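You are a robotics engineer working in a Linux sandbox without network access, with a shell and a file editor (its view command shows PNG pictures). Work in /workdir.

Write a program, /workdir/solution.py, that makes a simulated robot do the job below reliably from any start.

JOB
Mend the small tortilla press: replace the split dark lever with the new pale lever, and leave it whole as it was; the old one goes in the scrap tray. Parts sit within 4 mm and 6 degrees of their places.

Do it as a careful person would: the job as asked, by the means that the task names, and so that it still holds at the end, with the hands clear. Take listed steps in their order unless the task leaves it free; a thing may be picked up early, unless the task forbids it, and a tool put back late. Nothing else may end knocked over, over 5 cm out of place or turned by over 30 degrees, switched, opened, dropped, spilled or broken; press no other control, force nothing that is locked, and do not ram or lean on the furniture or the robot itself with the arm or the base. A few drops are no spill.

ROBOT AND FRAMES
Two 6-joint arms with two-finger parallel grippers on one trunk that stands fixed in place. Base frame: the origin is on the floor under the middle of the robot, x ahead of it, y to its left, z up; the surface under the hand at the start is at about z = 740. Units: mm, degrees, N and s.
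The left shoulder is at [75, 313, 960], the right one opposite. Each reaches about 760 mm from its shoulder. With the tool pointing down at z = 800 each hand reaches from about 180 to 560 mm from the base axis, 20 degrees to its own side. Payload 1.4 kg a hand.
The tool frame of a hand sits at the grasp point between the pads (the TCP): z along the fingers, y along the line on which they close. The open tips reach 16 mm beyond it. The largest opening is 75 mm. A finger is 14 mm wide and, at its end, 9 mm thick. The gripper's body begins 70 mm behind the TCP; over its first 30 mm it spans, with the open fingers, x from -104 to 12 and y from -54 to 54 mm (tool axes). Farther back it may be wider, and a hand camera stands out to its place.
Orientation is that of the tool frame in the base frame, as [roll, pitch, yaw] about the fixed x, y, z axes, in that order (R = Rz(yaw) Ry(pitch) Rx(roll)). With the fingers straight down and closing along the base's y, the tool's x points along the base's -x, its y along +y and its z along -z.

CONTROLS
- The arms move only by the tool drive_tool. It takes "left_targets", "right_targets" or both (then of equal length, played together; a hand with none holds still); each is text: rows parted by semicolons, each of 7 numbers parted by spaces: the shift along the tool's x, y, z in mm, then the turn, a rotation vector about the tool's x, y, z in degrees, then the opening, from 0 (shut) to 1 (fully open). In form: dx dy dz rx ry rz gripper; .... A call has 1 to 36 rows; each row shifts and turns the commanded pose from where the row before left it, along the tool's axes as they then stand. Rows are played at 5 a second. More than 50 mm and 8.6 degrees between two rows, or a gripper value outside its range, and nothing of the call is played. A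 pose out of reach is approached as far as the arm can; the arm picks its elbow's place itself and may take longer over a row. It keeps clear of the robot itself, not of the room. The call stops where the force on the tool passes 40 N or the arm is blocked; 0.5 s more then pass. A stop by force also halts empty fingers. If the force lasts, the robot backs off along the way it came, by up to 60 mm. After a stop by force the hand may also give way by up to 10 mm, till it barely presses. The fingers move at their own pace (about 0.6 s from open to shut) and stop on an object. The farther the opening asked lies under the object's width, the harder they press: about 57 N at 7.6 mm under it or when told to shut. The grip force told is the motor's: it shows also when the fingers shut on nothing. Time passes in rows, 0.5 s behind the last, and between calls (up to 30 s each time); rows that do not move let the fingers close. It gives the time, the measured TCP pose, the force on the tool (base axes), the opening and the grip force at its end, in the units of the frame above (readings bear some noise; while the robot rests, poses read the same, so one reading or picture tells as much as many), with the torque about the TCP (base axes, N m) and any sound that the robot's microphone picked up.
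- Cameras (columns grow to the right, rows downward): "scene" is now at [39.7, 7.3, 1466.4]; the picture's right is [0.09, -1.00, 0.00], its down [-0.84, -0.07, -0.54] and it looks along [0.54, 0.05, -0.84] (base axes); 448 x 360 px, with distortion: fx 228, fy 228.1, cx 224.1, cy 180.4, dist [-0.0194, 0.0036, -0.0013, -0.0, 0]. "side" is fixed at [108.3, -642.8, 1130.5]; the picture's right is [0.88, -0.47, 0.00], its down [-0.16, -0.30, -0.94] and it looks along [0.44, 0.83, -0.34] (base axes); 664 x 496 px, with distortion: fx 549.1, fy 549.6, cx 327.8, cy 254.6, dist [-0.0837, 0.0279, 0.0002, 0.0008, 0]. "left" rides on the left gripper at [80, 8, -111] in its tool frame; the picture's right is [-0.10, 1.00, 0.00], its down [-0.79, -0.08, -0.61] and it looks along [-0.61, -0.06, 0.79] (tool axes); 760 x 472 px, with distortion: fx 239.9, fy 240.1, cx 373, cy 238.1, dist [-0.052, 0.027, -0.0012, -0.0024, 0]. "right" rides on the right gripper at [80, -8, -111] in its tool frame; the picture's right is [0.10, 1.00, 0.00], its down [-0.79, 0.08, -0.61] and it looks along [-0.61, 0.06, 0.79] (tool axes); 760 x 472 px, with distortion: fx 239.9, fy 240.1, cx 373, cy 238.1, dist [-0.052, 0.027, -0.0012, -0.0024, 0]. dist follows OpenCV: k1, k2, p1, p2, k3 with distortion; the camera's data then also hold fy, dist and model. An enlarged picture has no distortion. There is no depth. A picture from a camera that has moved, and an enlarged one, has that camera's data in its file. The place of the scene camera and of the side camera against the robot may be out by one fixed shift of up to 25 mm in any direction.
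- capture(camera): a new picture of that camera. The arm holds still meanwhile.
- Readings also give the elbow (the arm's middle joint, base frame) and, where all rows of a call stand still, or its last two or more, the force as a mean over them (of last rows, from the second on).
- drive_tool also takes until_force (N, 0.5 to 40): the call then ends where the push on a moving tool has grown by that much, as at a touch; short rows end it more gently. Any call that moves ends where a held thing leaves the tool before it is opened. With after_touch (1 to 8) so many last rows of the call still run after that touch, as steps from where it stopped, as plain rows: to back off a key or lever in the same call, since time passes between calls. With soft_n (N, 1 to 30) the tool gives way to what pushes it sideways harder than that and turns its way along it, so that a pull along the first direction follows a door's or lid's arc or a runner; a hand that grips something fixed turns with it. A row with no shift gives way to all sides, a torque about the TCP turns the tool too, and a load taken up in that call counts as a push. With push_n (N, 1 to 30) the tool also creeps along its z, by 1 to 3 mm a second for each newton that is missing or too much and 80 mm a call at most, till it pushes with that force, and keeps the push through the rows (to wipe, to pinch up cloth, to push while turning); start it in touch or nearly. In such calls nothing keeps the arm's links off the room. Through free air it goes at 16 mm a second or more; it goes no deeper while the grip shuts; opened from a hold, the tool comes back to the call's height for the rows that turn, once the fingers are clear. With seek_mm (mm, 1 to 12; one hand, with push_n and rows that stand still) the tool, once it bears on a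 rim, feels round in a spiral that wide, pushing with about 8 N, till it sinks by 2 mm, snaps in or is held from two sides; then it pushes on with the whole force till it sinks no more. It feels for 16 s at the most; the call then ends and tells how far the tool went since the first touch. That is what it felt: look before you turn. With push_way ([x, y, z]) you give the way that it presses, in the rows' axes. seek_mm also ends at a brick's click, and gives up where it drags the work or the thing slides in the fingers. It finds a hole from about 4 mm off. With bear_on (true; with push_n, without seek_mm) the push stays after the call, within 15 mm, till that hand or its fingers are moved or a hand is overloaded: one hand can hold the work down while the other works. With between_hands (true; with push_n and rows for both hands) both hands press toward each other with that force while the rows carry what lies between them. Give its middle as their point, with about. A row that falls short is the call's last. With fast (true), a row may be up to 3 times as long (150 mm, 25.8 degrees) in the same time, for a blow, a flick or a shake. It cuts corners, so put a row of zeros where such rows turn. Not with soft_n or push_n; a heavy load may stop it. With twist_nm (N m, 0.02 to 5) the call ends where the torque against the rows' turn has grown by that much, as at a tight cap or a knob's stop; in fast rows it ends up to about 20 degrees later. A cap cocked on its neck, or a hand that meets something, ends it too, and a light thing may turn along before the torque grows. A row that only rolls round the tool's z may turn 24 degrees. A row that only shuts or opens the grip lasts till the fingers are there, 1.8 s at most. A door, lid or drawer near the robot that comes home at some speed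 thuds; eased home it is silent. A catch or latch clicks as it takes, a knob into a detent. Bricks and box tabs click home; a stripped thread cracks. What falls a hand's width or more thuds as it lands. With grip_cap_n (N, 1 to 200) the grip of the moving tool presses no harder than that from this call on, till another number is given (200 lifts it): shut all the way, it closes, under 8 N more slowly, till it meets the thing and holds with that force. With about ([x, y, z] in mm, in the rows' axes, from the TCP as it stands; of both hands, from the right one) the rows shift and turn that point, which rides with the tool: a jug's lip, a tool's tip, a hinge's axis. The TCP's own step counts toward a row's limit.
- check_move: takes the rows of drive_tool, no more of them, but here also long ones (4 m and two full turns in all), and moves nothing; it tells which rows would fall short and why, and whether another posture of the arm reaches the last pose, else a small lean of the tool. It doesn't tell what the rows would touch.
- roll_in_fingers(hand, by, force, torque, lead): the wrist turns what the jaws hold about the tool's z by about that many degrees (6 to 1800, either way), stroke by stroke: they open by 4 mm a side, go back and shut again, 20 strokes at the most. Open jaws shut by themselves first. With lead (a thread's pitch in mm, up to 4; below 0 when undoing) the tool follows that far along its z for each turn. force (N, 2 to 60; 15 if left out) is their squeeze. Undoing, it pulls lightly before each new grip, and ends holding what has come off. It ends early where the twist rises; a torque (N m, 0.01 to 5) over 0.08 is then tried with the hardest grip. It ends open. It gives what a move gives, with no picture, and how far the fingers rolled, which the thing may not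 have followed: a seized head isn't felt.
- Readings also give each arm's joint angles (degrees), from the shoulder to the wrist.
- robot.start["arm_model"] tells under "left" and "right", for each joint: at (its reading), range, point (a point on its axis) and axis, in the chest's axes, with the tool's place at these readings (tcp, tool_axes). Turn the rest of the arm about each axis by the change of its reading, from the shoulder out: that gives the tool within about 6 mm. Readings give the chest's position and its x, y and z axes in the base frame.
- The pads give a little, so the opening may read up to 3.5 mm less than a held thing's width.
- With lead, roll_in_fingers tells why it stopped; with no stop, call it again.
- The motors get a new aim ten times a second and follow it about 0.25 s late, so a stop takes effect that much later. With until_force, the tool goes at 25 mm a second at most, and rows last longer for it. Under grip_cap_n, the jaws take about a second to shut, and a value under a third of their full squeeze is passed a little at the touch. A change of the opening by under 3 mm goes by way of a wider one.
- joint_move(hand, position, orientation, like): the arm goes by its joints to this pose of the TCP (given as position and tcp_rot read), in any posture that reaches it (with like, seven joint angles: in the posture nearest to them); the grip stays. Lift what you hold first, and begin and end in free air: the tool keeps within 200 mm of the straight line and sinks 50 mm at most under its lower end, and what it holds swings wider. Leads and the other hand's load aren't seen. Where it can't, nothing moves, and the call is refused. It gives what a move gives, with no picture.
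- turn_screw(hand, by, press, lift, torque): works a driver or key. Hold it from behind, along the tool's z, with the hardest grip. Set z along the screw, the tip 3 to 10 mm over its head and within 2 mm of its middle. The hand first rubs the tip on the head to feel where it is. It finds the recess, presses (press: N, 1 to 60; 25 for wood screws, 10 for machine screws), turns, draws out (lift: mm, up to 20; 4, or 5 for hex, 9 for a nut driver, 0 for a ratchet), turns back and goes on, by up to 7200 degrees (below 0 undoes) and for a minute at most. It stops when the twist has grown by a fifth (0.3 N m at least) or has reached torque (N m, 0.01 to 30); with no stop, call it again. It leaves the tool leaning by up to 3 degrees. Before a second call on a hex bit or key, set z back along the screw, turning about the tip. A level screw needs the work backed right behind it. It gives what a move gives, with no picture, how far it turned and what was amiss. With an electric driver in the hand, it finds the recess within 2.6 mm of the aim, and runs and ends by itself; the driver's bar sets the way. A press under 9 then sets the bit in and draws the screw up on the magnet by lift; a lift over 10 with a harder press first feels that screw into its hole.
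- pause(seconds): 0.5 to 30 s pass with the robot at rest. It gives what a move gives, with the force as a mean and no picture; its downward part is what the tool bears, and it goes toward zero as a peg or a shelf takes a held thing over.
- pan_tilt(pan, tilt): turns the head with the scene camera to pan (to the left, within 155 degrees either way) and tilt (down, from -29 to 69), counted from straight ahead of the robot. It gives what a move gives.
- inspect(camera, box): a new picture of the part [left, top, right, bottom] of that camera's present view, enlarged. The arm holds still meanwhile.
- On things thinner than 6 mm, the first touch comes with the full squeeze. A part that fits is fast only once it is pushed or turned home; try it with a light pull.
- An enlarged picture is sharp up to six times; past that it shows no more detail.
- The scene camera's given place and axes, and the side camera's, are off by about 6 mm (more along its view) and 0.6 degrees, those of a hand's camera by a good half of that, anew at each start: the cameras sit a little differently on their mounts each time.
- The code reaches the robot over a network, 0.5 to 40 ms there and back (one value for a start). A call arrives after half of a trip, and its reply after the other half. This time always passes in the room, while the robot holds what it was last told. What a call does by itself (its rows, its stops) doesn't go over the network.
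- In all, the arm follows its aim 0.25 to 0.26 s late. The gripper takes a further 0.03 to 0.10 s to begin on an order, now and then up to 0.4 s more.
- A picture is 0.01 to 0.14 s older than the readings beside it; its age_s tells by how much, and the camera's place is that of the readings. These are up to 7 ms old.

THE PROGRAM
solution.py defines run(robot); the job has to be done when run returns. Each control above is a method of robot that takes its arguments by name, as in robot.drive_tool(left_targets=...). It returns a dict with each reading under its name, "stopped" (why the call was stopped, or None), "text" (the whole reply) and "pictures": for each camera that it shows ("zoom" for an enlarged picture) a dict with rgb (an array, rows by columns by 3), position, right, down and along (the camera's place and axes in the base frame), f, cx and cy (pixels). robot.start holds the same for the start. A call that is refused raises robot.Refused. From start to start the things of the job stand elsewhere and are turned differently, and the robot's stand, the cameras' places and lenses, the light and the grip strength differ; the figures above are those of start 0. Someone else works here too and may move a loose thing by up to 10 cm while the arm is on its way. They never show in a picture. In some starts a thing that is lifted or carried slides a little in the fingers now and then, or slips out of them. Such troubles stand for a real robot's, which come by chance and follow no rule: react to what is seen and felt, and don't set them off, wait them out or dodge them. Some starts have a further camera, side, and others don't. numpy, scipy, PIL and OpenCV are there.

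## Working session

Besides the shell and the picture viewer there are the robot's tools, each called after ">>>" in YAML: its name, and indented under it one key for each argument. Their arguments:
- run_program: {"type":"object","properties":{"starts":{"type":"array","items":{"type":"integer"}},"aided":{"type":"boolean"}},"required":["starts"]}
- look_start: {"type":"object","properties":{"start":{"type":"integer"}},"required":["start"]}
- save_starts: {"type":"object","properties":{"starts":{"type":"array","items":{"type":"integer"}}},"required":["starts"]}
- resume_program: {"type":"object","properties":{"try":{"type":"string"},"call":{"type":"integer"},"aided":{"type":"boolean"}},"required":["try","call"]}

Start 0 reads:
time: 0.0
left_position: [232.7, 495.1, 1011.7]
left_tcp_rot: [179.6, -0.7, -179.1]
left_ft_force: [0.6, -0.3, 0.0]
left_ft_torque: [0.03, 0.02, 0.01]
left_gripper_width: 74.9
left_gripper_force: 0.0
left_joint angles: [-41.6, 4.9, 0.0, 92.4, 83.0, 90.8, -40.8]
left_elbow: [92.4, 328.1, 1222.1]
right_position: [269.0, -52.1, 976.7]
right_tcp_rot: [180.0, 0.9, -178.8]
right_ft_force: [-0.1, 1.5, 0.3]
right_ft_torque: [-0.02, 0.02, 0.04]
right_gripper_width: 75.1
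right_gripper_force: 0.0
right_joint angles: [44.8, 17.6, 0.0, 84.8, 77.0, 90.6, 43.7]
right_elbow: [132.0, -229.9, 1213.6]
chest position: [0.1, 0.1, 960.1]
chest axes: [[1.0, 0.0004, 0.0], [-0.0004, 1.0, 0.0], [0.0, 0.0, 1.0]]
head pan, tilt: [4.9, 57.5]
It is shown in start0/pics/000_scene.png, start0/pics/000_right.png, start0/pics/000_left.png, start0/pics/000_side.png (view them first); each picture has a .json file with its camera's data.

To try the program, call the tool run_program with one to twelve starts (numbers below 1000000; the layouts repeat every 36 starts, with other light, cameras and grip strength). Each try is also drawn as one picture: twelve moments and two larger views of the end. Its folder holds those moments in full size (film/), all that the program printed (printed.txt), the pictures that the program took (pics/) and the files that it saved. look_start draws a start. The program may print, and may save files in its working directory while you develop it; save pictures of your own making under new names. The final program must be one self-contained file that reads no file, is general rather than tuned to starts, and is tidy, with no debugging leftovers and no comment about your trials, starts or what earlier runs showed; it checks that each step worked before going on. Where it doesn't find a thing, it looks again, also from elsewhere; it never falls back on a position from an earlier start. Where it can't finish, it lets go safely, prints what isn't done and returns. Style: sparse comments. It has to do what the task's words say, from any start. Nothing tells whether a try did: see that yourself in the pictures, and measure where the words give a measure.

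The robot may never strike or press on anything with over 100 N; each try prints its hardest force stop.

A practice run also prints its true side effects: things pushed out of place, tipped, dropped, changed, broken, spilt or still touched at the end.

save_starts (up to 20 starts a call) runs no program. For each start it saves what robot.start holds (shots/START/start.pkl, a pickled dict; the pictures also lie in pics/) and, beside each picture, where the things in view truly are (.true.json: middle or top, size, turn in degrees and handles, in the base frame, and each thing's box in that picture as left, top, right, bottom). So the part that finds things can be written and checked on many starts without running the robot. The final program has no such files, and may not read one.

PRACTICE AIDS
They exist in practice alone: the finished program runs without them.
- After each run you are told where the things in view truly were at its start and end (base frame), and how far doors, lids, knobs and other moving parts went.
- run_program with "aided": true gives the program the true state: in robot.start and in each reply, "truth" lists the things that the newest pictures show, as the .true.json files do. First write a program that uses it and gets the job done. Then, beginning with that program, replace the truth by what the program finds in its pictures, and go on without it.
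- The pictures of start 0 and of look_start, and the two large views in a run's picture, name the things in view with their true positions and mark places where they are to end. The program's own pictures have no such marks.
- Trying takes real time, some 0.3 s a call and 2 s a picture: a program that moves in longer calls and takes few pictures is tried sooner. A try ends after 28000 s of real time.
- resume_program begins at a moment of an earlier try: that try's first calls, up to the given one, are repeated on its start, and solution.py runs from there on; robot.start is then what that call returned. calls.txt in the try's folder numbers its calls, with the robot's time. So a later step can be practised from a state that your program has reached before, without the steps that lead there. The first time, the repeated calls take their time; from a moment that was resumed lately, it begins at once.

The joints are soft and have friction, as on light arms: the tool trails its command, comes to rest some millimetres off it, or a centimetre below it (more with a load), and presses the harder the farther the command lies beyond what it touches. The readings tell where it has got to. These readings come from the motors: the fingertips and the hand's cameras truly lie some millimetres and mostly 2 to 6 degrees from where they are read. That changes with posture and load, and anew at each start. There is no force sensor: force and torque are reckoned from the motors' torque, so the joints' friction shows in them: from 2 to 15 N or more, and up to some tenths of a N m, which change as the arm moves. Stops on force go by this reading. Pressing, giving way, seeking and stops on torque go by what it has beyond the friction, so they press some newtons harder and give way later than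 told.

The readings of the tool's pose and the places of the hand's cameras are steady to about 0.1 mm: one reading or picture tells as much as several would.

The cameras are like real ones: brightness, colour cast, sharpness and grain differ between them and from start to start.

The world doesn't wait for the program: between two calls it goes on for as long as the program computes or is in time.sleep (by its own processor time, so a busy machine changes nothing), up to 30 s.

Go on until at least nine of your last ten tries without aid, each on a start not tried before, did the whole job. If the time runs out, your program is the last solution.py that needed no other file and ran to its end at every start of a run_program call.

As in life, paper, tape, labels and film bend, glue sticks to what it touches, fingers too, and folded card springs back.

```bash
cd /workdir; ls -laR . | head -50; cat start0/pics/*.json; nproc; free -g; python3 -c "import cv2, scipy, numpy; print(cv2.__version__, scipy.__version__, numpy.__version__)"; pip list 2>/dev/null
```

```text
.:
total 16
drwxr-xr-x  4 agent agent 4096 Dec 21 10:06 .
drwxr-xr-x 22 root  root  4096 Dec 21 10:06 ..
drwxr-xr-x  2 agent agent 4096 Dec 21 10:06 pics
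drwxr-xr-x  3 agent agent 4096 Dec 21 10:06 start0

./pics:
total 8
drwxr-xr-x 2 agent agent 4096 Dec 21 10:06 .
drwxr-xr-x 4 agent agent 4096 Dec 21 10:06 ..

./start0:
total 12
drwxr-xr-x 3 agent agent 4096 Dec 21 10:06 .
drwxr-xr-x 4 agent agent 4096 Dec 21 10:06 ..
drwxr-xr-x 2 agent agent 4096 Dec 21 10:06 pics

./start0/pics:
total 1440
drwxr-xr-x 2 agent agent   4096 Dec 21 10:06 .
drwxr-xr-x 3 agent agent   4096 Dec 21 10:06 ..
-rw-r--r-- 1 agent agent    274 Jan  1  1970 000_left.json
-rw-r--r-- 1 agent agent 400979 Jan  1  1970 000_left.png
-rw-r--r-- 1 agent agent    275 Jan  1  1970 000_right.json
-rw-r--r-- 1 agent agent 414607 Jan  1  1970 000_right.png
-rw-r--r-- 1 agent agent    270 Jan  1  1970 000_scene.json
-rw-r--r-- 1 agent agent 212487 Jan  1  1970 000_scene.png
-rw-r--r-- 1 agent agent    273 Jan  1  1970 000_side.json
-rw-r--r-- 1 agent agent 414445 Jan  1  1970 000_side.png
{"position": [153.3, 500.2, 1122.6], "right": [0.084, 0.9965, 0.0054], "down": [0.7951, -0.0703, 0.6023], "along": [0.6006, -0.0463, -0.7982], "f": 239.9, "cx": 373.0, "cy": 238.1, "fy": 240.1, "dist": [-0.052, 0.027, -0.0012, -0.0024, 0], "model": "radial", "age_s": 0.028}{"position": [186.1, -62.0, 1086.5], "right": [-0.1164, 0.9932, -0.0024], "down": [0.7754, 0.0924, 0.6246], "along": [0.6206, 0.0707, -0.7809], "f": 239.9, "cx": 373.0, "cy": 238.1, "fy": 240.1, "dist": [-0.052, 0.027, -0.0012, -0.0024, 0], "model": "radial", "age_s": 0.047}{"position": [39.7, 7.3, 1466.4], "right": [0.0851, -0.9964, 0.0], "down": [-0.8404, -0.0717, -0.5372], "along": [0.5353, 0.0457, -0.8434], "f": 228.0, "cx": 224.1, "cy": 180.4, "fy": 228.1, "dist": [-0.0194, 0.0036, -0.0013, -0.0, 0], "model": "radial", "age_s": 0.047}{"position": [108.3, -642.8, 1130.5], "right": [0.8836, -0.4683, 0.0],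 "down": [-0.16, -0.3019, -0.9398], "along": [0.4401, 0.8304, -0.3417], "f": 549.1, "cx": 327.8, "cy": 254.6, "fy": 549.6, "dist": [-0.0837, 0.0279, 0.0002, 0.0008, 0], "model": "radial", "age_s": 0.114}2
               total        used        free      shared  buff/cache   available
Mem:               3           0           3           0           0           3
Swap:              0           0           0
4.12.0 1.16.1 2.3.5
```

View /workdir/start0/pics/000_scene.png

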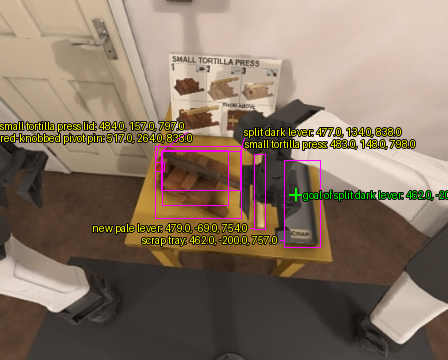

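View /workdir/start0/pics/000_right.png

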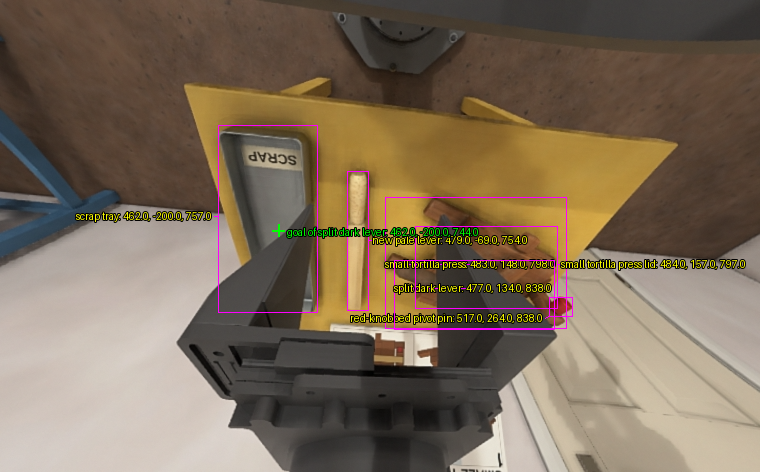

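View /workdir/start0/pics/000_left.png

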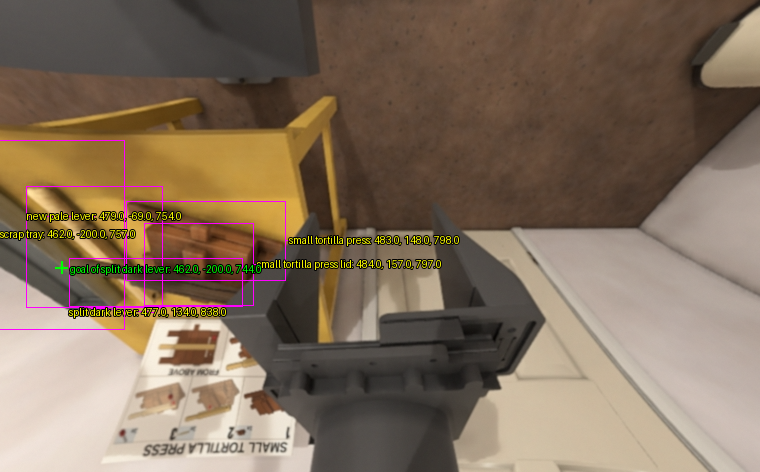

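View /workdir/start0/pics/000_side.png

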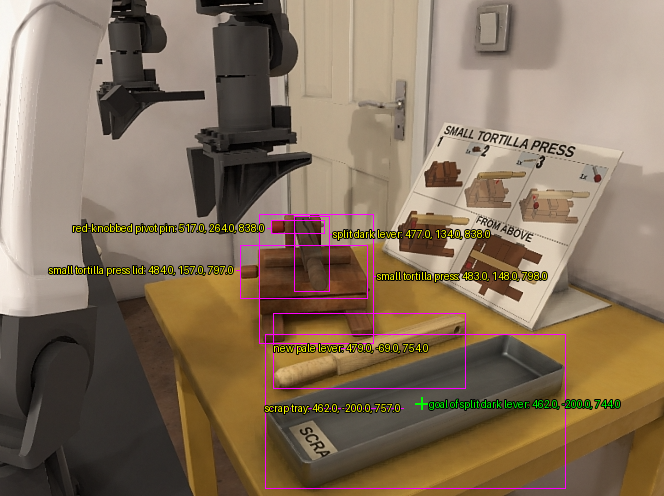

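>>> save_starts:
  starts: [0,1,2,3,4,5,6,7,8,9,10,11,12,13,14,15,16,17,18,19]

```text
shots/0: start.pkl, pics/000_scene.true.json, pics/000_right.true.json, pics/000_left.true.json, pics/000_side.true.json
shots/1: start.pkl, pics/000_scene.true.json, pics/000_right.true.json, pics/000_left.true.json, pics/000_side.true.json
shots/2: start.pkl, pics/000_scene.true.json, pics/000_right.true.json, pics/000_left.true.json, pics/000_side.true.json
shots/3: start.pkl, pics/000_scene.true.json, pics/000_right.true.json, pics/000_left.true.json, pics/000_side.true.json
shots/4: start.pkl, pics/000_scene.true.json, pics/000_right.true.json, pics/000_left.true.json, pics/000_side.true.json
shots/5: start.pkl, pics/000_scene.true.json, pics/000_right.true.json, pics/000_left.true.json, pics/000_side.true.json
shots/6: start.pkl, pics/000_scene.true.json, pics/000_right.true.json, pics/000_left.true.json, pics/000_side.true.json
shots/7: start.pkl, pics/000_scene.true.json, pics/000_right.true.json, pics/000_left.true.json, pics/000_side.true.json
shots/8: start.pkl, pics/000_scene.true.json, pics/000_right.true.json, pics/000_left.true.json, pics/000_side.true.json
shots/9: start.pkl, pics/000_scene.true.json, pics/000_right.true.json, pics/000_left.true.json, pics/000_side.true.json
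shots/10: start.pkl, pics/000_scene.true.json, pics/000_right.true.json, pics/000_left.true.json, pics/000_side.true.json
shots/11: start.pkl, pics/000_scene.true.json, pics/000_right.true.json, pics/000_left.true.json, pics/000_side.true.json
shots/12: start.pkl, pics/000_scene.true.json, pics/000_right.true.json, pics/000_left.true.json, pics/000_side.true.json
shots/13: start.pkl, pics/000_scene.true.json, pics/000_right.true.json, pics/000_left.true.json, pics/000_side.true.json
shots/14: start.pkl, pics/000_scene.true.json, pics/000_right.true.json, pics/000_left.true.json, pics/000_side.true.json
shots/15: start.pkl, pics/000_scene.true.json, pics/000_right.true.json, pics/000_left.true.json, pics/000_side.true.json
shots/16: start.pkl, pics/000_scene.true.json, pics/000_right.true.json, pics/000_left.true.json, pics/000_side.true.json
shots/17: start.pkl, pics/000_scene.true.json, pics/000_right.true.json, pics/000_left.true.json, pics/000_side.true.json
shots/18: start.pkl, pics/000_scene.true.json, pics/000_right.true.json, pics/000_left.true.json, pics/000_side.true.json
shots/19: start.pkl, pics/000_scene.true.json, pics/000_right.true.json, pics/000_left.true.json, pics/000_side.true.json
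```

>>> save_starts:
  starts: [20,21,22,23,24,25,26,27,28,29,30,31,32,33,34,35]

```text
shots/20: start.pkl, pics/000_scene.true.json, pics/000_right.true.json, pics/000_left.true.json, pics/000_side.true.json
shots/21: start.pkl, pics/000_scene.true.json, pics/000_right.true.json, pics/000_left.true.json, pics/000_side.true.json
shots/22: start.pkl, pics/000_scene.true.json, pics/000_right.true.json, pics/000_left.true.json, pics/000_side.true.json
shots/23: start.pkl, pics/000_scene.true.json, pics/000_right.true.json, pics/000_left.true.json, pics/000_side.true.json
shots/24: start.pkl, pics/000_scene.true.json, pics/000_right.true.json, pics/000_left.true.json, pics/000_side.true.json
shots/25: start.pkl, pics/000_scene.true.json, pics/000_right.true.json, pics/000_left.true.json, pics/000_side.true.json
shots/26: start.pkl, pics/000_scene.true.json, pics/000_right.true.json, pics/000_left.true.json, pics/000_side.true.json
shots/27: start.pkl, pics/000_scene.true.json, pics/000_right.true.json, pics/000_left.true.json, pics/000_side.true.json
shots/28: start.pkl, pics/000_scene.true.json, pics/000_right.true.json, pics/000_left.true.json, pics/000_side.true.json
shots/29: start.pkl, pics/000_scene.true.json, pics/000_right.true.json, pics/000_left.true.json, pics/000_side.true.json
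shots/30: start.pkl, pics/000_scene.true.json, pics/000_right.true.json, pics/000_left.true.json, pics/000_side.true.json
shots/31: start.pkl, pics/000_scene.true.json, pics/000_right.true.json, pics/000_left.true.json, pics/000_side.true.json
shots/32: start.pkl, pics/000_scene.true.json, pics/000_right.true.json, pics/000_left.true.json, pics/000_side.true.json
shots/33: start.pkl, pics/000_scene.true.json, pics/000_right.true.json, pics/000_left.true.json, pics/000_side.true.json
shots/34: start.pkl, pics/000_scene.true.json, pics/000_right.true.json, pics/000_left.true.json, pics/000_side.true.json
shots/35: start.pkl, pics/000_scene.true.json, pics/000_right.true.json, pics/000_left.true.json, pics/000_side.true.json
```

```bash
cd /workdir; cat shots/0/pics/000_scene.true.json; echo; python3 -c "
import pickle
s=pickle.load(open('shots/0/start.pkl','rb'))
for k,v in s.items():
    if k=='pictures':
        for c,p in v.items():
            print(c,{kk:(vv if kk!='rgb' else vv.shape) for kk,vv in p.items()})
    else: print(k,':',v)
"; ls shots/0/pics
```

```text
{"time_s": 0.0, "things": [{"name": "small tortilla press", "centre": [483.0, 148.0, 798.0], "size": [284.0, 170.0, 116.0], "yaw": -110.0, "tilt": 0, "foot_top_z": [740.0, 855.0], "box": [155, 146, 241, 218]}, {"name": "new pale lever", "centre": [479.0, -69.0, 754.0], "size": [303.0, 28.0, 28.0], "yaw": -178.0, "tilt": 0, "foot_top_z": [740.0, 768.0], "box": [254, 154, 265, 229]}, {"name": "red-knobbed pivot pin", "centre": [517.0, 264.0, 838.0], "size": [24.0, 24.0, 98.0], "yaw": -111.0, "tilt": 90, "foot_top_z": [826.0, 850.0], "box": [155, 162, 164, 171]}, {"name": "split dark lever", "centre": [477.0, 134.0, 838.0], "size": [303.0, 28.0, 28.0], "yaw": -110.0, "tilt": 0, "foot_top_z": [824.0, 852.0],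 "box": [161, 151, 240, 190]}, {"name": "mend tray", "top": [462.0, -200.0, 744.0], "size": [99.0, 354.0], "yaw": -90.0}, {"name": "scrap tray", "centre": [462.0, -200.0, 757.0], "size": [105.0, 360.0, 35.0], "yaw": -90.0, "tilt": 0, "foot_top_z": [740.0, 775.0], "box": [284, 160, 320, 247]}, {"name": "small tortilla press lid", "centre": [484.0, 157.0, 797.0], "handles": [[390.0, 192.0, 795.0]], "moves": "turns", "axis": [0.35, 0.94, 0.0], "pivot": [568.0, 125.0, 781.0], "now": -0.0, "shut_open": [0.0, 105.0], "box": [162, 150, 228, 205]}]}
stopped : None
text : time: 0.0
left_position: [232.7, 495.1, 1011.7]
left_tcp_rot: [179.6, -0.7, -179.1]
left_ft_force: [0.6, -0.3, 0.0]
left_ft_torque: [0.03, 0.02, 0.01]
left_gripper_width: 74.9
left_gripper_force: 0.0
left_joint angles: [-41.6, 4.9, 0.0, 92.4, 83.0, 90.8, -40.8]
left_elbow: [92.4, 328.1, 1222.1]
right_position: [269.0, -52.1, 976.7]
right_tcp_rot: [180.0, 0.9, -178.8]
right_ft_force: [-0.1, 1.5, 0.3]
right_ft_torque: [-0.02, 0.02, 0.04]
right_gripper_width: 75.1
right_gripper_force: 0.0
right_joint angles: [44.8, 17.6, 0.0, 84.8, 77.0, 90.6, 43.7]
right_elbow: [132.0, -229.9, 1213.6]
chest position: [0.1, 0.1, 960.1]
chest axes: [[1.0, 0.0004, 0.0], [-0.0004, 1.0, 0.0], [0.0, 0.0, 1.0]]
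head pan, tilt: [4.9, 57.5]
time : 0.0
left_position : [232.7, 495.1, 1011.7]
left_tcp_rot : [179.6, -0.7, -179.1]
left_ft_force : [0.6, -0.3, 0.0]
left_ft_torque : [0.03, 0.02, 0.01]
left_gripper_width : 74.9
left_gripper_force : 0.0
left_joint angles : [-41.6, 4.9, 0.0, 92.4, 83.0, 90.8, -40.8]
left_elbow : [92.4, 328.1, 1222.1]
right_position : [269.0, -52.1, 976.7]
right_tcp_rot : [180.0, 0.9, -178.8]
right_ft_force : [-0.1, 1.5, 0.3]
right_ft_torque : [-0.02, 0.02, 0.04]
right_gripper_width : 75.1
right_gripper_force : 0.0
right_joint angles : [44.8, 17.6, 0.0, 84.8, 77.0, 90.6, 43.7]
right_elbow : [132.0, -229.9, 1213.6]
chest position : [0.1, 0.1, 960.1]
chest axes : [[1.0, 0.0004, 0.0], [-0.0004, 1.0, 0.0], [0.0, 0.0, 1.0]]
head pan, tilt : [4.9, 57.5]
scene {'position': array([  39.7,    7.3, 1466.4]), 'right': array([ 0.0851, -0.9964,  0.    ]), 'down': array([-0.8404, -0.0717, -0.5372]), 'along': array([ 0.5353,  0.0457, -0.8434]), 'f': 228.0, 'cx': 224.1, 'cy': 180.4, 'fy': 228.1, 'dist': array([-0.0194,  0.0036, -0.0013, -0.    ,  0.    ]), 'model': 'radial', 'age_s': 0.047, 'rgb': (360, 448, 3)}
right {'position': array([ 186.1,  -62. , 1086.5]), 'right': array([-0.1164,  0.9932, -0.0024]), 'down': array([0.7754, 0.0924, 0.6246]), 'along': array([ 0.6206,  0.0707, -0.7809]), 'f': 239.9, 'cx': 373.0, 'cy': 238.1, 'fy': 240.1, 'dist': array([-0.052 ,  0.027 , -0.0012, -0.0024,  0.    ]), 'model': 'radial', 'age_s': 0.047, 'rgb': (472, 760, 3)}
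left {'position': array([ 153.3,  500.2, 1122.6]), 'right': array([0.084 , 0.9965, 0.0054]), 'down': array([ 0.7951, -0.0703,  0.6023]), 'along': array([ 0.6006, -0.0463, -0.7982]), 'f': 239.9, 'cx': 373.0, 'cy': 238.1, 'fy': 240.1, 'dist': array([-0.052 ,  0.027 , -0.0012, -0.0024,  0.    ]), 'model': 'radial', 'age_s': 0.028, 'rgb': (472, 760, 3)}
side {'position': array([ 108.3, -642.8, 1130.5]), 'right': array([ 0.8836, -0.4683,  0.    ]), 'down': array([-0.16  , -0.3019, -0.9398]), 'along': array([ 0.4401,  0.8304, -0.3417]), 'f': 549.1, 'cx': 327.8, 'cy': 254.6, 'fy': 549.6, 'dist': array([-0.0837,  0.0279,  0.0002,  0.0008,  0.    ]), 'model': 'radial', 'age_s': 0.114, 'rgb': (496, 664, 3)}
arm_model : {'left': {'at': [-41.63, 4.88, 0.0, 92.39, 82.97, 90.76, -40.77], 'range': [[-148.0, 173.0], [-88.0, 118.0], [0.0, 0.0], [2.0, 175.0], [-88.0, 88.0], [2.0, 178.0], [-118.0, 118.0]], 'point': [[60.0, 300.0, -40.9], [75.0, 313.3, 0.0], [75.0, 313.3, 0.0], [91.8, 328.2, 263.0], [279.1, 494.7, 291.5], [308.4, 520.7, 217.4], [278.4, 494.7, 182.2]], 'axis': [[0.0, 0.0, -1.0], [-0.6643, 0.7475, 0.0], [0.0, 0.0, 0.0], [-0.6643, 0.7475, 0.0], [-0.6643, 0.7475, 0.0], [0.7475, 0.6643, -0.0043], [0.012, -0.007, 0.9999]], 'slides': [False, False, False, False, False, False, False], 'tcp': [232.9, 495.0, 51.8], 'tool_axes': [[-0.9998, -0.0149, 0.0119], [-0.0149, 0.9999, 0.0072], [-0.012, 0.007, -0.9999]]}, 'right': {'at': [44.82, 17.6, 0.0, 84.8, 76.97, 90.61, 43.66], 'range': [[-148.0, 173.0], [-88.0, 118.0], [0.0, 0.0], [2.0, 175.0], [-88.0, 88.0], [2.0, 178.0], [-118.0, 118.0]], 'point': [[60.0, -300.0, -40.9], [74.2, -285.9, 0.0], [74.2, -285.9, 0.0], [130.8, -229.6, 251.6], [309.6, -51.9, 257.6], [338.2, -23.5, 184.1], [310.8, -51.3, 148.3]], 'axis': [[0.0, 0.0, 1.0], [-0.7049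, 0.7093, 0.0], [0.0, 0.0, 0.0], [-0.7049, 0.7093, 0.0], [-0.7049, 0.7093, 0.0], [-0.7092, -0.7049, -0.0109], [0.0152, 0.0002, -0.9999]], 'slides': [False, False, False, False, False, False, False], 'tcp': [268.8, -52.2, 16.7], 'tool_axes': [[-0.9997, -0.0202, -0.0152], [-0.0202, 0.9998, -0.0002], [0.0152, 0.0002, -0.9999]]}}
000_left.json
000_left.png
000_left.true.json
000_right.json
000_right.png
000_right.true.json
000_scene.json
000_scene.png
000_scene.true.json
000_side.json
000_side.png
000_side.true.json
```

```bash
cd /workdir; python3 -c "
import pickle, json, glob
for i in range(36):
    s=pickle.load(open(f'shots/{i}/start.pkl','rb'))
    T={}
    for f in glob.glob(f'shots/{i}/pics/*.true.json'):
        d=json.load(open(f))
        for t in (d if isinstance(d,list) else d.get('things',d)):
            T[t['name']]=t
    print(i, list(s['pictures']), s['left_position'], s['right_position'], s['head pan, tilt'])
    for n,t in T.items():
        print('    ',n,{k:v for k,v in t.items() if k not in('name','box')})
" | head -150
```

```text
0 ['scene', 'right', 'left', 'side'] [232.7, 495.1, 1011.7] [269.0, -52.1, 976.7] [4.9, 57.5]
     small tortilla press {'centre': [483.0, 148.0, 798.0], 'size': [284.0, 170.0, 116.0], 'yaw': -110.0, 'tilt': 0, 'foot_top_z': [740.0, 855.0]}
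     new pale lever {'centre': [479.0, -69.0, 754.0], 'size': [303.0, 28.0, 28.0], 'yaw': -178.0, 'tilt': 0, 'foot_top_z': [740.0, 768.0]}
     red-knobbed pivot pin {'centre': [517.0, 264.0, 838.0], 'size': [24.0, 24.0, 98.0], 'yaw': -111.0, 'tilt': 90, 'foot_top_z': [826.0, 850.0]}
     split dark lever {'centre': [477.0, 134.0, 838.0], 'size': [303.0, 28.0, 28.0], 'yaw': -110.0, 'tilt': 0, 'foot_top_z': [824.0, 852.0]}
     mend tray {'top': [462.0, -200.0, 744.0], 'size': [99.0, 354.0], 'yaw': -90.0}
     scrap tray {'centre': [462.0, -200.0, 757.0], 'size': [105.0, 360.0, 35.0], 'yaw': -90.0, 'tilt': 0, 'foot_top_z': [740.0, 775.0]}
     small tortilla press lid {'centre': [484.0, 157.0, 797.0], 'handles': [[390.0, 192.0, 795.0]], 'moves': 'turns', 'axis': [0.35, 0.94, 0.0], 'pivot': [568.0, 125.0, 781.0], 'now': -0.0, 'shut_open': [0.0, 105.0]}
1 ['scene', 'right', 'left', 'side'] [245.2, 484.6, 1014.0] [266.2, -59.3, 976.6] [-9.6, 51.3]
     small tortilla press {'centre': [545.0, 127.0, 798.0], 'size': [284.0, 170.0, 116.0], 'yaw': -54.0, 'tilt': 0, 'foot_top_z': [740.0, 855.0]}
     new pale lever {'centre': [547.0, -87.0, 754.0], 'size': [303.0, 28.0, 28.0], 'yaw': -2.0, 'tilt': 0, 'foot_top_z': [740.0, 768.0]}
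     red-knobbed pivot pin {'centre': [467.0, 218.0, 838.0], 'size': [24.0, 24.0, 98.0], 'yaw': -54.0, 'tilt': 90, 'foot_top_z': [826.0, 850.0]}
     split dark lever {'centre': [554.0, 114.0, 838.0], 'size': [303.0, 28.0, 28.0], 'yaw': -54.0, 'tilt': 0, 'foot_top_z': [824.0, 852.0]}
     mend tray {'top': [512.0, -200.0, 744.0], 'size': [99.0, 354.0], 'yaw': -90.0}
     scrap tray {'centre': [512.0, -200.0, 757.0], 'size': [105.0, 360.0, 35.0], 'yaw': -90.0, 'tilt': 0, 'foot_top_z': [740.0, 775.0]}
     small tortilla press lid {'centre': [538.0, 132.0, 797.0], 'handles': [[458.0, 72.0, 795.0]], 'moves': 'turns', 'axis': [-0.59, 0.8, 0.0], 'pivot': [611.0, 186.0, 781.0], 'now': -0.0, 'shut_open': [0.0, 105.0]}
2 ['scene', 'right', 'left', 'side'] [296.9, 151.8, 976.7] [256.9, -94.1, 1013.2] [-6.3, 65.8]
     small tortilla press {'centre': [336.0, 95.0, 798.0], 'size': [284.0, 170.0, 116.0], 'yaw': -125.0, 'tilt': 0, 'foot_top_z': [740.0, 855.0]}
     new pale lever {'centre': [329.0, -152.0, 754.0], 'size': [303.0, 28.0, 28.0], 'yaw': -4.0, 'tilt': 0, 'foot_top_z': [740.0, 768.0]}
     red-knobbed pivot pin {'centre': [398.0, 198.0, 838.0], 'size': [24.0, 24.0, 98.0], 'yaw': -125.0, 'tilt': 90, 'foot_top_z': [826.0, 850.0]}
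     split dark lever {'centre': [327.0, 83.0, 838.0], 'size': [303.0, 28.0, 28.0], 'yaw': -125.0, 'tilt': 0, 'foot_top_z': [824.0, 852.0]}
     mend tray {'top': [362.0, -250.0, 744.0], 'size': [99.0, 354.0], 'yaw': -90.0}
     small tortilla press lid {'centre': [339.0, 103.0, 797.0], 'handles': [[257.0, 161.0, 795.0]], 'moves': 'turns', 'axis': [0.58, 0.82, 0.0], 'pivot': [413.0, 51.0, 781.0], 'now': -0.0, 'shut_open': [0.0, 105.0]}
     scrap tray {'centre': [362.0, -250.0, 757.0], 'size': [105.0, 360.0, 35.0], 'yaw': -90.0, 'tilt': 0, 'foot_top_z': [740.0, 775.0]}
     leaflet {'centre': [655.0, 66.0, 873.0], 'size': [420.0, 193.0, 265.0], 'yaw': -88.0, 'tilt': 0, 'foot_top_z': [740.0, 1005.0]}
3 ['scene', 'right', 'left', 'side'] [308.9, 252.3, 975.6] [263.4, -60.4, 1017.8] [15.2, 61.5]
     small tortilla press {'centre': [461.0, 181.0, 798.0], 'size': [284.0, 170.0, 116.0], 'yaw': -111.0, 'tilt': 0, 'foot_top_z': [740.0, 855.0]}
     new pale lever {'centre': [457.0, -48.0, 754.0], 'size': [303.0, 28.0, 28.0], 'yaw': 3.0, 'tilt': 0, 'foot_top_z': [740.0, 768.0]}
     red-knobbed pivot pin {'centre': [496.0, 296.0, 838.0], 'size': [24.0, 24.0, 98.0], 'yaw': -111.0, 'tilt': 90, 'foot_top_z': [826.0, 850.0]}
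     split dark lever {'centre': [455.0, 167.0, 838.0], 'size': [303.0, 28.0, 28.0], 'yaw': -111.0, 'tilt': 0, 'foot_top_z': [824.0, 852.0]}
     mend tray {'top': [462.0, -150.0, 744.0], 'size': [99.0, 354.0], 'yaw': -90.0}
     small tortilla press lid {'centre': [462.0, 190.0, 797.0], 'handles': [[368.0, 226.0, 795.0]], 'moves': 'turns', 'axis': [0.36, 0.93, 0.0], 'pivot': [546.0, 157.0, 781.0], 'now': -0.0, 'shut_open': [0.0, 105.0]}
     scrap tray {'centre': [462.0, -150.0, 757.0], 'size': [105.0, 360.0, 35.0], 'yaw': -90.0, 'tilt': 0, 'foot_top_z': [740.0, 775.0]}
4 ['scene', 'right', 'left', 'side'] [238.1, 490.5, 972.7] [268.3, -64.6, 977.1] [-10.0, 65.5]
     small tortilla press {'centre': [450.0, 128.0, 798.0], 'size': [284.0, 170.0, 116.0], 'yaw': -93.0, 'tilt': 0, 'foot_top_z': [740.0, 855.0]}
     new pale lever {'centre': [344.0, -94.0, 754.0], 'size': [303.0, 28.0, 28.0], 'yaw': 6.0, 'tilt': 0, 'foot_top_z': [740.0, 768.0]}
     red-knobbed pivot pin {'centre': [448.0, 249.0, 838.0], 'size': [24.0, 24.0, 98.0], 'yaw': -93.0, 'tilt': 90, 'foot_top_z': [826.0, 850.0]}
     split dark lever {'centre': [450.0, 113.0, 838.0], 'size': [303.0, 28.0, 28.0], 'yaw': -93.0, 'tilt': 0, 'foot_top_z': [824.0, 852.0]}
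     mend tray {'top': [362.0, -250.0, 744.0], 'size': [99.0, 354.0], 'yaw': -90.0}
     scrap tray {'centre': [362.0, -250.0, 757.0], 'size': [105.0, 360.0, 35.0], 'yaw': -90.0, 'tilt': 0, 'foot_top_z': [740.0, 775.0]}
     small tortilla press lid {'centre': [449.0, 136.0, 797.0], 'handles': [[349.0, 141.0, 795.0]], 'moves': 'turns', 'axis': [0.05, 1.0, 0.0], 'pivot': [539.0, 132.0, 781.0], 'now': -0.0, 'shut_open': [0.0, 105.0]}
5 ['scene', 'right', 'left', 'side'] [268.3, 448.8, 973.1] [305.5, -130.6, 977.1] [-21.0, 59.8]
     small tortilla press {'centre': [525.0, 35.0, 798.0], 'size': [284.0, 170.0, 116.0], 'yaw': -64.0, 'tilt': 0, 'foot_top_z': [740.0, 855.0]}
     new pale lever {'centre': [562.0, -180.0, 754.0], 'size': [303.0, 28.0, 28.0], 'yaw': -4.0, 'tilt': 0, 'foot_top_z': [740.0, 768.0]}
     red-knobbed pivot pin {'centre': [465.0, 140.0, 838.0], 'size': [24.0, 24.0, 98.0], 'yaw': -64.0, 'tilt': 90, 'foot_top_z': [826.0, 850.0]}
     split dark lever {'centre': [531.0, 21.0, 838.0], 'size': [303.0, 28.0, 28.0], 'yaw': -64.0, 'tilt': 0, 'foot_top_z': [824.0, 852.0]}
     mend tray {'top': [562.0, -300.0, 744.0], 'size': [99.0, 354.0], 'yaw': -90.0}
     small tortilla press lid {'centre': [519.0, 42.0, 797.0], 'handles': [[429.0, -1.0, 795.0]], 'moves': 'turns', 'axis': [-0.43, 0.9, 0.0], 'pivot': [601.0, 81.0, 781.0], 'now': -0.0, 'shut_open': [0.0, 105.0]}
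     scrap tray {'centre': [562.0, -300.0, 757.0], 'size': [105.0, 360.0, 35.0], 'yaw': -90.0, 'tilt': 0, 'foot_top_z': [740.0, 775.0]}
6 ['scene', 'right', 'left', 'side'] [329.5, 223.6, 976.0] [271.3, -40.5, 976.6] [9.6, 58.0]
     small tortilla press {'centre': [486.0, 176.0, 798.0], 'size': [284.0, 170.0, 116.0], 'yaw': -93.0, 'tilt': 0, 'foot_top_z': [740.0, 855.0]}
     new pale lever {'centre': [534.0, -15.0, 754.0], 'size': [303.0, 28.0, 28.0], 'yaw': -2.0, 'tilt': 0, 'foot_top_z': [740.0, 768.0]}
     red-knobbed pivot pin {'centre': [483.0, 297.0, 838.0], 'size': [24.0, 24.0, 98.0], 'yaw': -93.0, 'tilt': 90, 'foot_top_z': [826.0, 850.0]}
     split dark lever {'centre': [485.0, 161.0, 838.0], 'size': [303.0, 28.0, 28.0], 'yaw': -93.0, 'tilt': 0, 'foot_top_z': [824.0, 852.0]}
     mend tray {'top': [512.0, -150.0, 744.0], 'size': [99.0, 354.0], 'yaw': -90.0}
     small tortilla press lid {'centre': [484.0, 185.0, 797.0], 'handles': [[384.0, 190.0, 795.0]], 'moves': 'turns', 'axis': [0.05, 1.0, 0.0], 'pivot': [575.0, 180.0, 781.0], 'now': -0.0, 'shut_open': [0.0, 105.0]}
     scrap tray {'centre': [512.0, -150.0, 757.0], 'size': [105.0, 360.0, 35.0], 'yaw': -90.0, 'tilt': 0, 'foot_top_z': [740.0, 775.0]}
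7 ['scene', 'right', 'left', 'side'] [317.1, 114.2, 980.4] [302.9, -137.9, 976.7] [-8.9, 61.0]
     small tortilla press {'centre': [397.0, 5.0, 798.0], 'size': [284.0, 170.0, 116.0], 'yaw': -104.0, 'tilt': 0, 'foot_top_z': [740.0, 855.0]}
     new pale lever {'centre': [446.0, -202.0, 754.0], 'size': [303.0, 28.0, 28.0], 'yaw': 4.0, 'tilt': 0, 'foot_top_z': [740.0, 768.0]}
     red-knobbed pivot pin {'centre': [418.0, 123.0, 838.0], 'size': [24.0, 24.0, 98.0], 'yaw': -104.0, 'tilt': 90, 'foot_top_z': [826.0, 850.0]}
     split dark lever {'centre': [393.0, -10.0, 838.0], 'size': [303.0, 28.0, 28.0], 'yaw': -104.0, 'tilt': 0, 'foot_top_z': [824.0, 852.0]}
     mend tray {'top': [412.0, -300.0, 744.0], 'size': [99.0, 354.0], 'yaw': -90.0}
     small tortilla press lid {'centre': [397.0, 13.0, 797.0], 'handles': [[300.0, 38.0, 795.0]], 'moves': 'turns', 'axis': [0.25, 0.97, 0.0], 'pivot': [484.0, -10.0, 781.0], 'now': -0.0, 'shut_open': [0.0, 105.0]}
     scrap tray {'centre': [412.0, -300.0, 757.0], 'size': [105.0, 360.0, 35.0], 'yaw': -90.0, 'tilt': 0, 'foot_top_z': [740.0, 775.0]}
8 ['scene', 'right', 'left', 'side'] [314.3, 243.9, 976.6] [266.4, -45.6, 977.4] [4.4, 55.5]
     small tortilla press {'centre': [518.0, 200.0, 798.0], 'size': [284.0, 170.0, 116.0], 'yaw': -40.0, 'tilt': 0, 'foot_top_z': [740.0, 855.0]}
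     new pale lever {'centre': [505.0, -38.0, 754.0], 'size': [303.0, 28.0, 28.0], 'yaw': 174.0, 'tilt': 0, 'foot_top_z': [740.0, 768.0]}
     red-knobbed pivot pin {'centre': [421.0, 271.0, 838.0], 'size': [24.0, 24.0, 98.0], 'yaw': -40.0, 'tilt': 90, 'foot_top_z': [826.0, 850.0]}
     split dark lever {'centre': [530.0, 190.0, 838.0], 'size': [303.0, 28.0, 28.0], 'yaw': -40.0, 'tilt': 0, 'foot_top_z': [824.0, 852.0]}
     mend tray {'top': [527.0, -172.0, 744.0], 'size': [99.0, 354.0], 'yaw': 82.0}
     small tortilla press lid {'centre': [510.0, 203.0, 797.0], 'handles': [[446.0, 127.0, 795.0]], 'moves': 'turns', 'axis': [-0.76, 0.65, 0.0], 'pivot': [569.0, 272.0, 781.0], 'now': -0.0, 'shut_open': [0.0, 105.0]}
     scrap tray {'centre': [527.0, -172.0, 757.0], 'size': [105.0, 360.0, 35.0], 'yaw': 82.0, 'tilt': 0, 'foot_top_z': [740.0, 775.0]}
9 ['scene', 'right', 'left', 'side'] [298.0, 147.9, 1027.5] [310.5, -119.2, 977.1] [-3.5, 57.0]
     small tortilla press {'centre': [496.0, 57.0, 798.0], 'size': [284.0, 170.0, 116.0], 'yaw': -80.0, 'tilt': 0, 'foot_top_z': [740.0, 855.0]}
     new pale lever {'centre': [536.0, -139.0, 754.0], 'size': [303.0, 28.0, 28.0], 'yaw': 4.0, 'tilt': 0, 'foot_top_z': [740.0, 768.0]}
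     red-knobbed pivot pin {'centre': [466.0, 174.0, 838.0], 'size': [24.0, 24.0, 98.0], 'yaw': -80.0, 'tilt': 90, 'foot_top_z': [826.0, 850.0]}
     split dark lever {'centre': [499.0, 42.0, 838.0], 'size': [303.0, 28.0, 28.0], 'yaw': -80.0, 'tilt': 0, 'foot_top_z': [824.0, 852.0]}
     mend tray {'top': [512.0, -250.0, 744.0], 'size': [99.0, 354.0], 'yaw': -90.0}
     small tortilla press lid {'centre': [492.0, 65.0, 797.0], 'handles': [[394.0, 47.0, 795.0]], 'moves': 'turns', 'axis': [-0.18, 0.98, 0.0], 'pivot': [581.0, 81.0, 781.0], 'now': -0.0, 'shut_open': [0.0, 105.0]}
     scrap tray {'centre': [512.0, -250.0, 757.0], 'size': [105.0, 360.0, 35.0], 'yaw': -90.0, 'tilt': 0, 'foot_top_z': [740.0, 775.0]}
10 ['scene', 'right', 'left', 'side'] [312.1, 248.7, 976.2] [266.2, -69.7, 976.4] [12.7, 60.1]
     small tortilla press {'centre': [562.0, 171.0, 798.0], 'size': [284.0, 170.0, 116.0], 'yaw': -59.0, 'tilt': 0, 'foot_top_z': [740.0, 855.0]}
     new pale lever {'centre': [500.0, -68.0, 754.0], 'size': [303.0, 28.0, 28.0], 'yaw': -6.0, 'tilt': 0, 'foot_top_z': [740.0, 768.0]}
     red-knobbed pivot pin {'centre': [493.0, 269.0, 838.0], 'size': [24.0, 24.0, 98.0], 'yaw': -59.0, 'tilt': 90, 'foot_top_z': [826.0, 850.0]}
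     split dark lever {'centre': [569.0, 157.0, 838.0], 'size': [303.0, 28.0, 28.0], 'yaw': -59.0, 'tilt': 0, 'foot_top_z': [824.0, 852.0]}
     mend tray {'top': [512.0, -200.0, 744.0], 'size': [99.0, 354.0], 'yaw': -90.0}
     small tortilla press lid {'centre': [556.0, 177.0, 797.0], 'handles': [[470.0, 125.0, 795.0]], 'moves': 'turns', 'axis': [-0.51, 0.86, 0.0], 'pivot': [634.0, 223.0, 781.0], 'now': -0.0, 'shut_open': [0.0, 105.0]}
     scrap tray {'centre': [512.0, -200.0, 757.0], 'size': [105.0, 360.0, 35.0], 'yaw': -90.0, 'tilt': 0, 'foot_top_z': [740.0, 775.0]}
11 ['scene', 'right', 'left', 'side'] [282.7, 423.7, 974.3] [304.0, -242.8, 977.6] [-15.4, 63.3]
     small tortilla press {'centre': [442.0, 5.0, 798.0], 'size': [284.0, 170.0, 116.0], 'yaw': -56.0, 'tilt': 0, 'foot_top_z': [740.0, 855.0]}
     new pale lever {'centre': [517.0, -234.0, 754.0], 'size': [303.0, 28.0, 28.0], 'yaw': 2.0, 'tilt': 0, 'foot_top_z': [740.0, 768.0]}
     red-knobbed pivot pin {'centre': [368.0, 100.0, 838.0], 'size': [24.0, 24.0, 98.0], 'yaw': -56.0, 'tilt': 90, 'foot_top_z': [826.0, 850.0]}
     split dark lever {'centre': [451.0, -8.0, 838.0], 'size': [303.0, 28.0, 28.0], 'yaw': -56.0, 'tilt': 0, 'foot_top_z': [824.0, 852.0]}
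     mend tray {'top': [462.0, -350.0, 744.0], 'size': [99.0, 354.0], 'yaw': -90.0}
     scrap tray {'centre': [462.0, -350.0, 757.0], 'size': [105.0, 360.0, 35.0], 'yaw': -90.0, 'tilt': 0, 'foot_top_z': [740.0, 775.0]}
     small tortilla press lid {'centre': [436.0, 11.0, 797.0], 'handles': [[353.0, -46.0, 795.0]], 'moves': 'turns', 'axis': [-0.56, 0.83, 0.0], 'pivot': [511.0, 61.0, 781.0], 'now': -0.0, 'shut_open': [0.0, 105.0]}
12 ['scene', 'right', 'left', 'side'] [251.8, 101.7, 1009.7] [248.6, -108.0, 1024.6] [-11.9, 61.9]
     small tortilla press {'centre': [369.0, 54.0, 798.0], 'size': [284.0, 170.0, 116.0], 'yaw': -89.0, 'tilt': 0, 'foot_top_z': [740.0, 855.0]}
     new pale lever {'centre': [418.0, -159.0, 754.0], 'size': [303.0, 28.0, 28.0], 'yaw': -171.0, 'tilt': 0, 'foot_top_z': [740.0, 768.0]}
     red-knobbed pivot pin {'centre': [358.0, 174.0, 838.0], 'size': [24.0, 24.0, 98.0], 'yaw': -89.0, 'tilt': 90, 'foot_top_z': [826.0, 850.0]}
     split dark lever {'centre': [370.0, 39.0, 838.0], 'size': [303.0, 28.0, 28.0], 'yaw': -89.0, 'tilt': 0, 'foot_top_z': [824.0, 852.0]}
     mend tray {'top': [412.0, -300.0, 744.0], 'size': [99.0, 354.0], 'yaw': -90.0}
     small tortilla press lid {'centre': [367.0, 62.0, 797.0], 'handles': [[267.0, 59.0, 795.0]], 'moves': 'turns', 'axis': [-0.03, 1.0, 0.0], 'pivot': [458.0, 64.0, 781.0], 'now': -0.0, 'shut_open': [0.0, 105.0]}
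     scrap tray {'centre': [412.0, -300.0, 757.0], 'size': [105.0, 360.0, 35.0], 'yaw': -90.0, 'tilt': 0, 'foot_top_z': [740.0, 775.0]}
13 ['scene', 'right', 'left', 'side'] [308.4, 139.2, 976.8] [295.0, -155.1, 1018.8] [-7.4, 54.8]
     small tortilla press {'centre': [537.0, 56.0, 798.0], 'size': [284.0, 170.0, 116.0], 'yaw': -72.0, 'tilt': 0, 'foot_top_z': [740.0, 855.0]}
     new pale lever {'centre': [511.0, -180.0, 754.0], 'size': [303.0, 28.0, 28.0], 'yaw': 172.0, 'tilt': 0, 'foot_top_z': [740.0, 768.0]}
     red-knobbed pivot pin {'centre': [492.0, 168.0, 838.0], 'size': [24.0, 24.0, 98.0], 'yaw': -72.0, 'tilt': 90, 'foot_top_z': [826.0, 850.0]}
     split dark lever {'centre': [542.0, 41.0, 838.0], 'size': [303.0, 28.0, 28.0], 'yaw': -72.0, 'tilt': 0, 'foot_top_z': [824.0, 852.0]}
     mend tray {'top': [512.0, -300.0, 744.0], 'size': [99.0, 354.0], 'yaw': -90.0}
     small tortilla press lid {'centre': [533.0, 63.0, 797.0], 'handles': [[438.0, 33.0, 795.0]], 'moves': 'turns', 'axis': [-0.3, 0.95, 0.0], 'pivot': [619.0, 91.0, 781.0], 'now': -0.0, 'shut_open': [0.0, 105.0]}
     scrap tray {'centre': [512.0, -300.0, 757.0], 'size': [105.0, 360.0, 35.0], 'yaw': -90.0, 'tilt': 0, 'foot_top_z': [740.0, 775.0]}
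14 ['scene', 'right', 'left', 'side'] [280.3, 440.1, 1014.2] [340.4, -198.1, 976.5] [-25.0, 56.1]
     small tortilla press {'centre': [434.0, 12.0, 798.0], 'size': [284.0, 170.0, 116.0], 'yaw': -83.0, 'tilt': 0, 'foot_top_z': [740.0, 855.0]}
     new pale lever {'centre': [424.0, -182.0, 754.0], 'size': [303.0, 28.0, 28.0], 'yaw': -3.0, 'tilt': 0, 'foot_top_z': [740.0, 768.0]}
     red-knobbed pivot pin {'centre': [410.0, 130.0, 838.0], 'size': [24.0, 24.0, 98.0], 'yaw': -83.0, 'tilt': 90, 'foot_top_z': [826.0, 850.0]}
     split dark lever {'centre': [436.0, -3.0, 838.0], 'size': [303.0, 28.0, 28.0], 'yaw': -83.0, 'tilt': 0, 'foot_top_z': [824.0, 852.0]}
     mend tray {'top': [412.0, -300.0, 744.0], 'size': [99.0, 354.0], 'yaw': -90.0}
     scrap tray {'centre': [412.0, -300.0, 757.0], 'size': [105.0, 360.0, 35.0], 'yaw': -90.0, 'tilt': 0, 'foot_top_z': [740.0, 775.0]}
     small tortilla press lid {'centre': [431.0, 20.0, 797.0], 'handles': [[332.0, 7.0, 795.0]], 'moves': 'turns', 'axis': [-0.13, 0.99, 0.0], 'pivot': [521.0, 31.0, 781.0], 'now': -0.0, 'shut_open': [0.0, 105.0]}
15 ['scene', 'right', 'left', 'side'] [324.8, 232.5, 975.9] [267.5, -72.3, 975.4] [12.3, 58.6]
     small tortilla press {'centre': [509.0, 170.0, 798.0], 'size': [284.0, 170.0, 116.0], 'yaw': -112.0, 'tilt': 0, 'foot_top_z': [740.0, 855.0]}
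     new pale lever {'centre': [498.0, -51.0, 754.0], 'size': [303.0, 28.0, 28.0], 'yaw': 5.0, 'tilt': 0, 'foot_top_z': [740.0, 768.0]}
     red-knobbed pivot pin {'centre': [546.0, 285.0, 838.0], 'size': [24.0, 24.0, 98.0], 'yaw': -112.0, 'tilt': 90, 'foot_top_z': [826.0, 850.0]}
     split dark lever {'centre': [504.0, 156.0, 838.0], 'size': [303.0, 28.0, 28.0], 'yaw': -112.0, 'tilt': 0, 'foot_top_z': [824.0, 852.0]}
     mend tray {'top': [512.0, -200.0, 744.0], 'size': [99.0, 354.0], 'yaw': -90.0}
     small tortilla press lid {'centre': [510.0, 179.0, 797.0], 'handles': [[418.0, 216.0, 795.0]], 'moves': 'turns', 'axis': [0.37, 0.93, 0.0], 'pivot': [594.0, 145.0, 781.0], 'now': -0.0, 'shut_open': [0.0, 105.0]}
     scrap tray {'centre': [512.0, -200.0, 757.0], 'size': [105.0, 360.0, 35.0], 'yaw': -90.0, 'tilt': 0, 'foot_top_z': [740.0, 775.0]}
16 ['scene', 'right', 'left', 'side'] [328.4, 219.4, 977.2] [271.7, -17.0, 978.7] [11.0, 60.3]
     small tortilla press {'centre': [416.0, 170.0, 798.0], 'size': [284.0, 170.0, 116.0], 'yaw': -93.0, 'tilt': 0, 'foot_top_z': [740.0, 855.0]}
     new pale lever {'centre': [521.0, -22.0, 754.0], 'size': [303.0, 28.0, 28.0], 'yaw': -179.0, 'tilt': 0, 'foot_top_z': [740.0, 768.0]}
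     red-knobbed pivot pin {'centre': [414.0, 290.0, 838.0], 'size': [24.0, 24.0, 98.0], 'yaw': -93.0, 'tilt': 90, 'foot_top_z': [826.0, 850.0]}
     split dark lever {'centre': [415.0, 154.0, 838.0], 'size': [303.0, 28.0, 28.0], 'yaw': -93.0, 'tilt': 0, 'foot_top_z': [824.0, 852.0]}
     mend tray {'top': [462.0, -150.0, 744.0], 'size': [99.0, 354.0], 'yaw': -90.0}
     small tortilla press lid {'centre': [414.0, 178.0, 797.0], 'handles': [[314.0, 183.0, 795.0]], 'moves': 'turns', 'axis': [0.05, 1.0, 0.0], 'pivot': [505.0, 173.0, 781.0], 'now': -0.0, 'shut_open': [0.0, 105.0]}
     scrap tray {'centre': [462.0, -150.0, 757.0], 'size': [105.0, 360.0, 35.0], 'yaw': -90.0, 'tilt': 0, 'foot_top_z': [740.0, 775.0]}
17 ['scene', 'right', 'left', 'side'] [327.2, 225.7, 976.5] [265.6, -74.9, 976.5] [3.5, 58.1]
     small tortilla press {'centre': [472.0, 144.0, 798.0], 'size': [284.0, 170.0, 116.0], 'yaw': -78.0, 'tilt': 0, 'foot_top_z': [740.0, 855.0]}
     new pale lever {'centre': [475.0, -76.0, 754.0], 'size': [303.0, 28.0, 28.0], 'yaw': -8.0, 'tilt': 0, 'foot_top_z': [740.0, 768.0]}
     red-knobbed pivot pin {'centre': [439.0, 259.0, 838.0], 'size': [24.0, 24.0, 98.0], 'yaw': -78.0, 'tilt': 90, 'foot_top_z': [826.0, 850.0]}
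     split dark lever {'centre': [475.0, 128.0, 838.0], 'size': [303.0, 28.0, 28.0], 'yaw': -78.0, 'tilt': 0, 'foot_top_z': [824.0, 852.0]}
     mend tray {'top': [512.0, -200.0, 744.0], 'size': [99.0, 354.0], 'yaw': -90.0}
     small tortilla press lid {'centre': [468.0, 151.0, 797.0], 'handles': [[370.0, 131.0, 795.0]], 'moves': 'turns', 'axis': [-0.2, 0.98, 0.0], 'pivot': [557.0, 169.0, 781.0], 'now': -0.0, 'shut_open': [0.0, 105.0]}
     scrap tray {'centre': [512.0, -200.0, 757.0], 'size': [105.0, 360.0, 35.0], 'yaw': -90.0, 'tilt': 0, 'foot_top_z': [740.0, 775.0]}
18 ['scene', 'right', 'left', 'side'] [296.4, 154.5, 976.2] [252.3, -97.1, 1015.8] [0.1, 56.3]
     small tortilla press {'centre': [533.0, 69.0, 798.0], 'size': [284.0, 170.0, 116.0], 'yaw': -50.0, 'tilt': 0, 'foot_top_z': [740.0, 855.0]}
     new pale lever {'centre': [547.0, -141.0, 754.0], 'size': [303.0, 28.0, 28.0], 'yaw': 6.0, 'tilt': 0, 'foot_top_z': [740.0, 768.0]}
     red-knobbed pivot pin {'centre': [449.0, 155.0, 838.0], 'size': [24.0, 24.0, 98.0], 'yaw': -50.0, 'tilt': 90, 'foot_top_z': [826.0, 850.0]}
     split dark lever {'centre': [543.0, 57.0, 838.0], 'size': [303.0, 28.0, 28.0], 'yaw': -50.0, 'tilt': 0, 'foot_top_z': [824.0, 852.0]}Traceback (most recent call last):
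  File "<string>", line 12, in <module>
    print('    ',n,{k:v for k,v in t.items() if k not in('name','box')})
    ~~~~~^^^^^^^^^^^^^^^^^^^^^^^^^^^^^^^^^^^^^^^^^^^^^^^^^^^^^^^^^^^^^^^
BrokenPipeError: [Errno 32] Broken pipe
```

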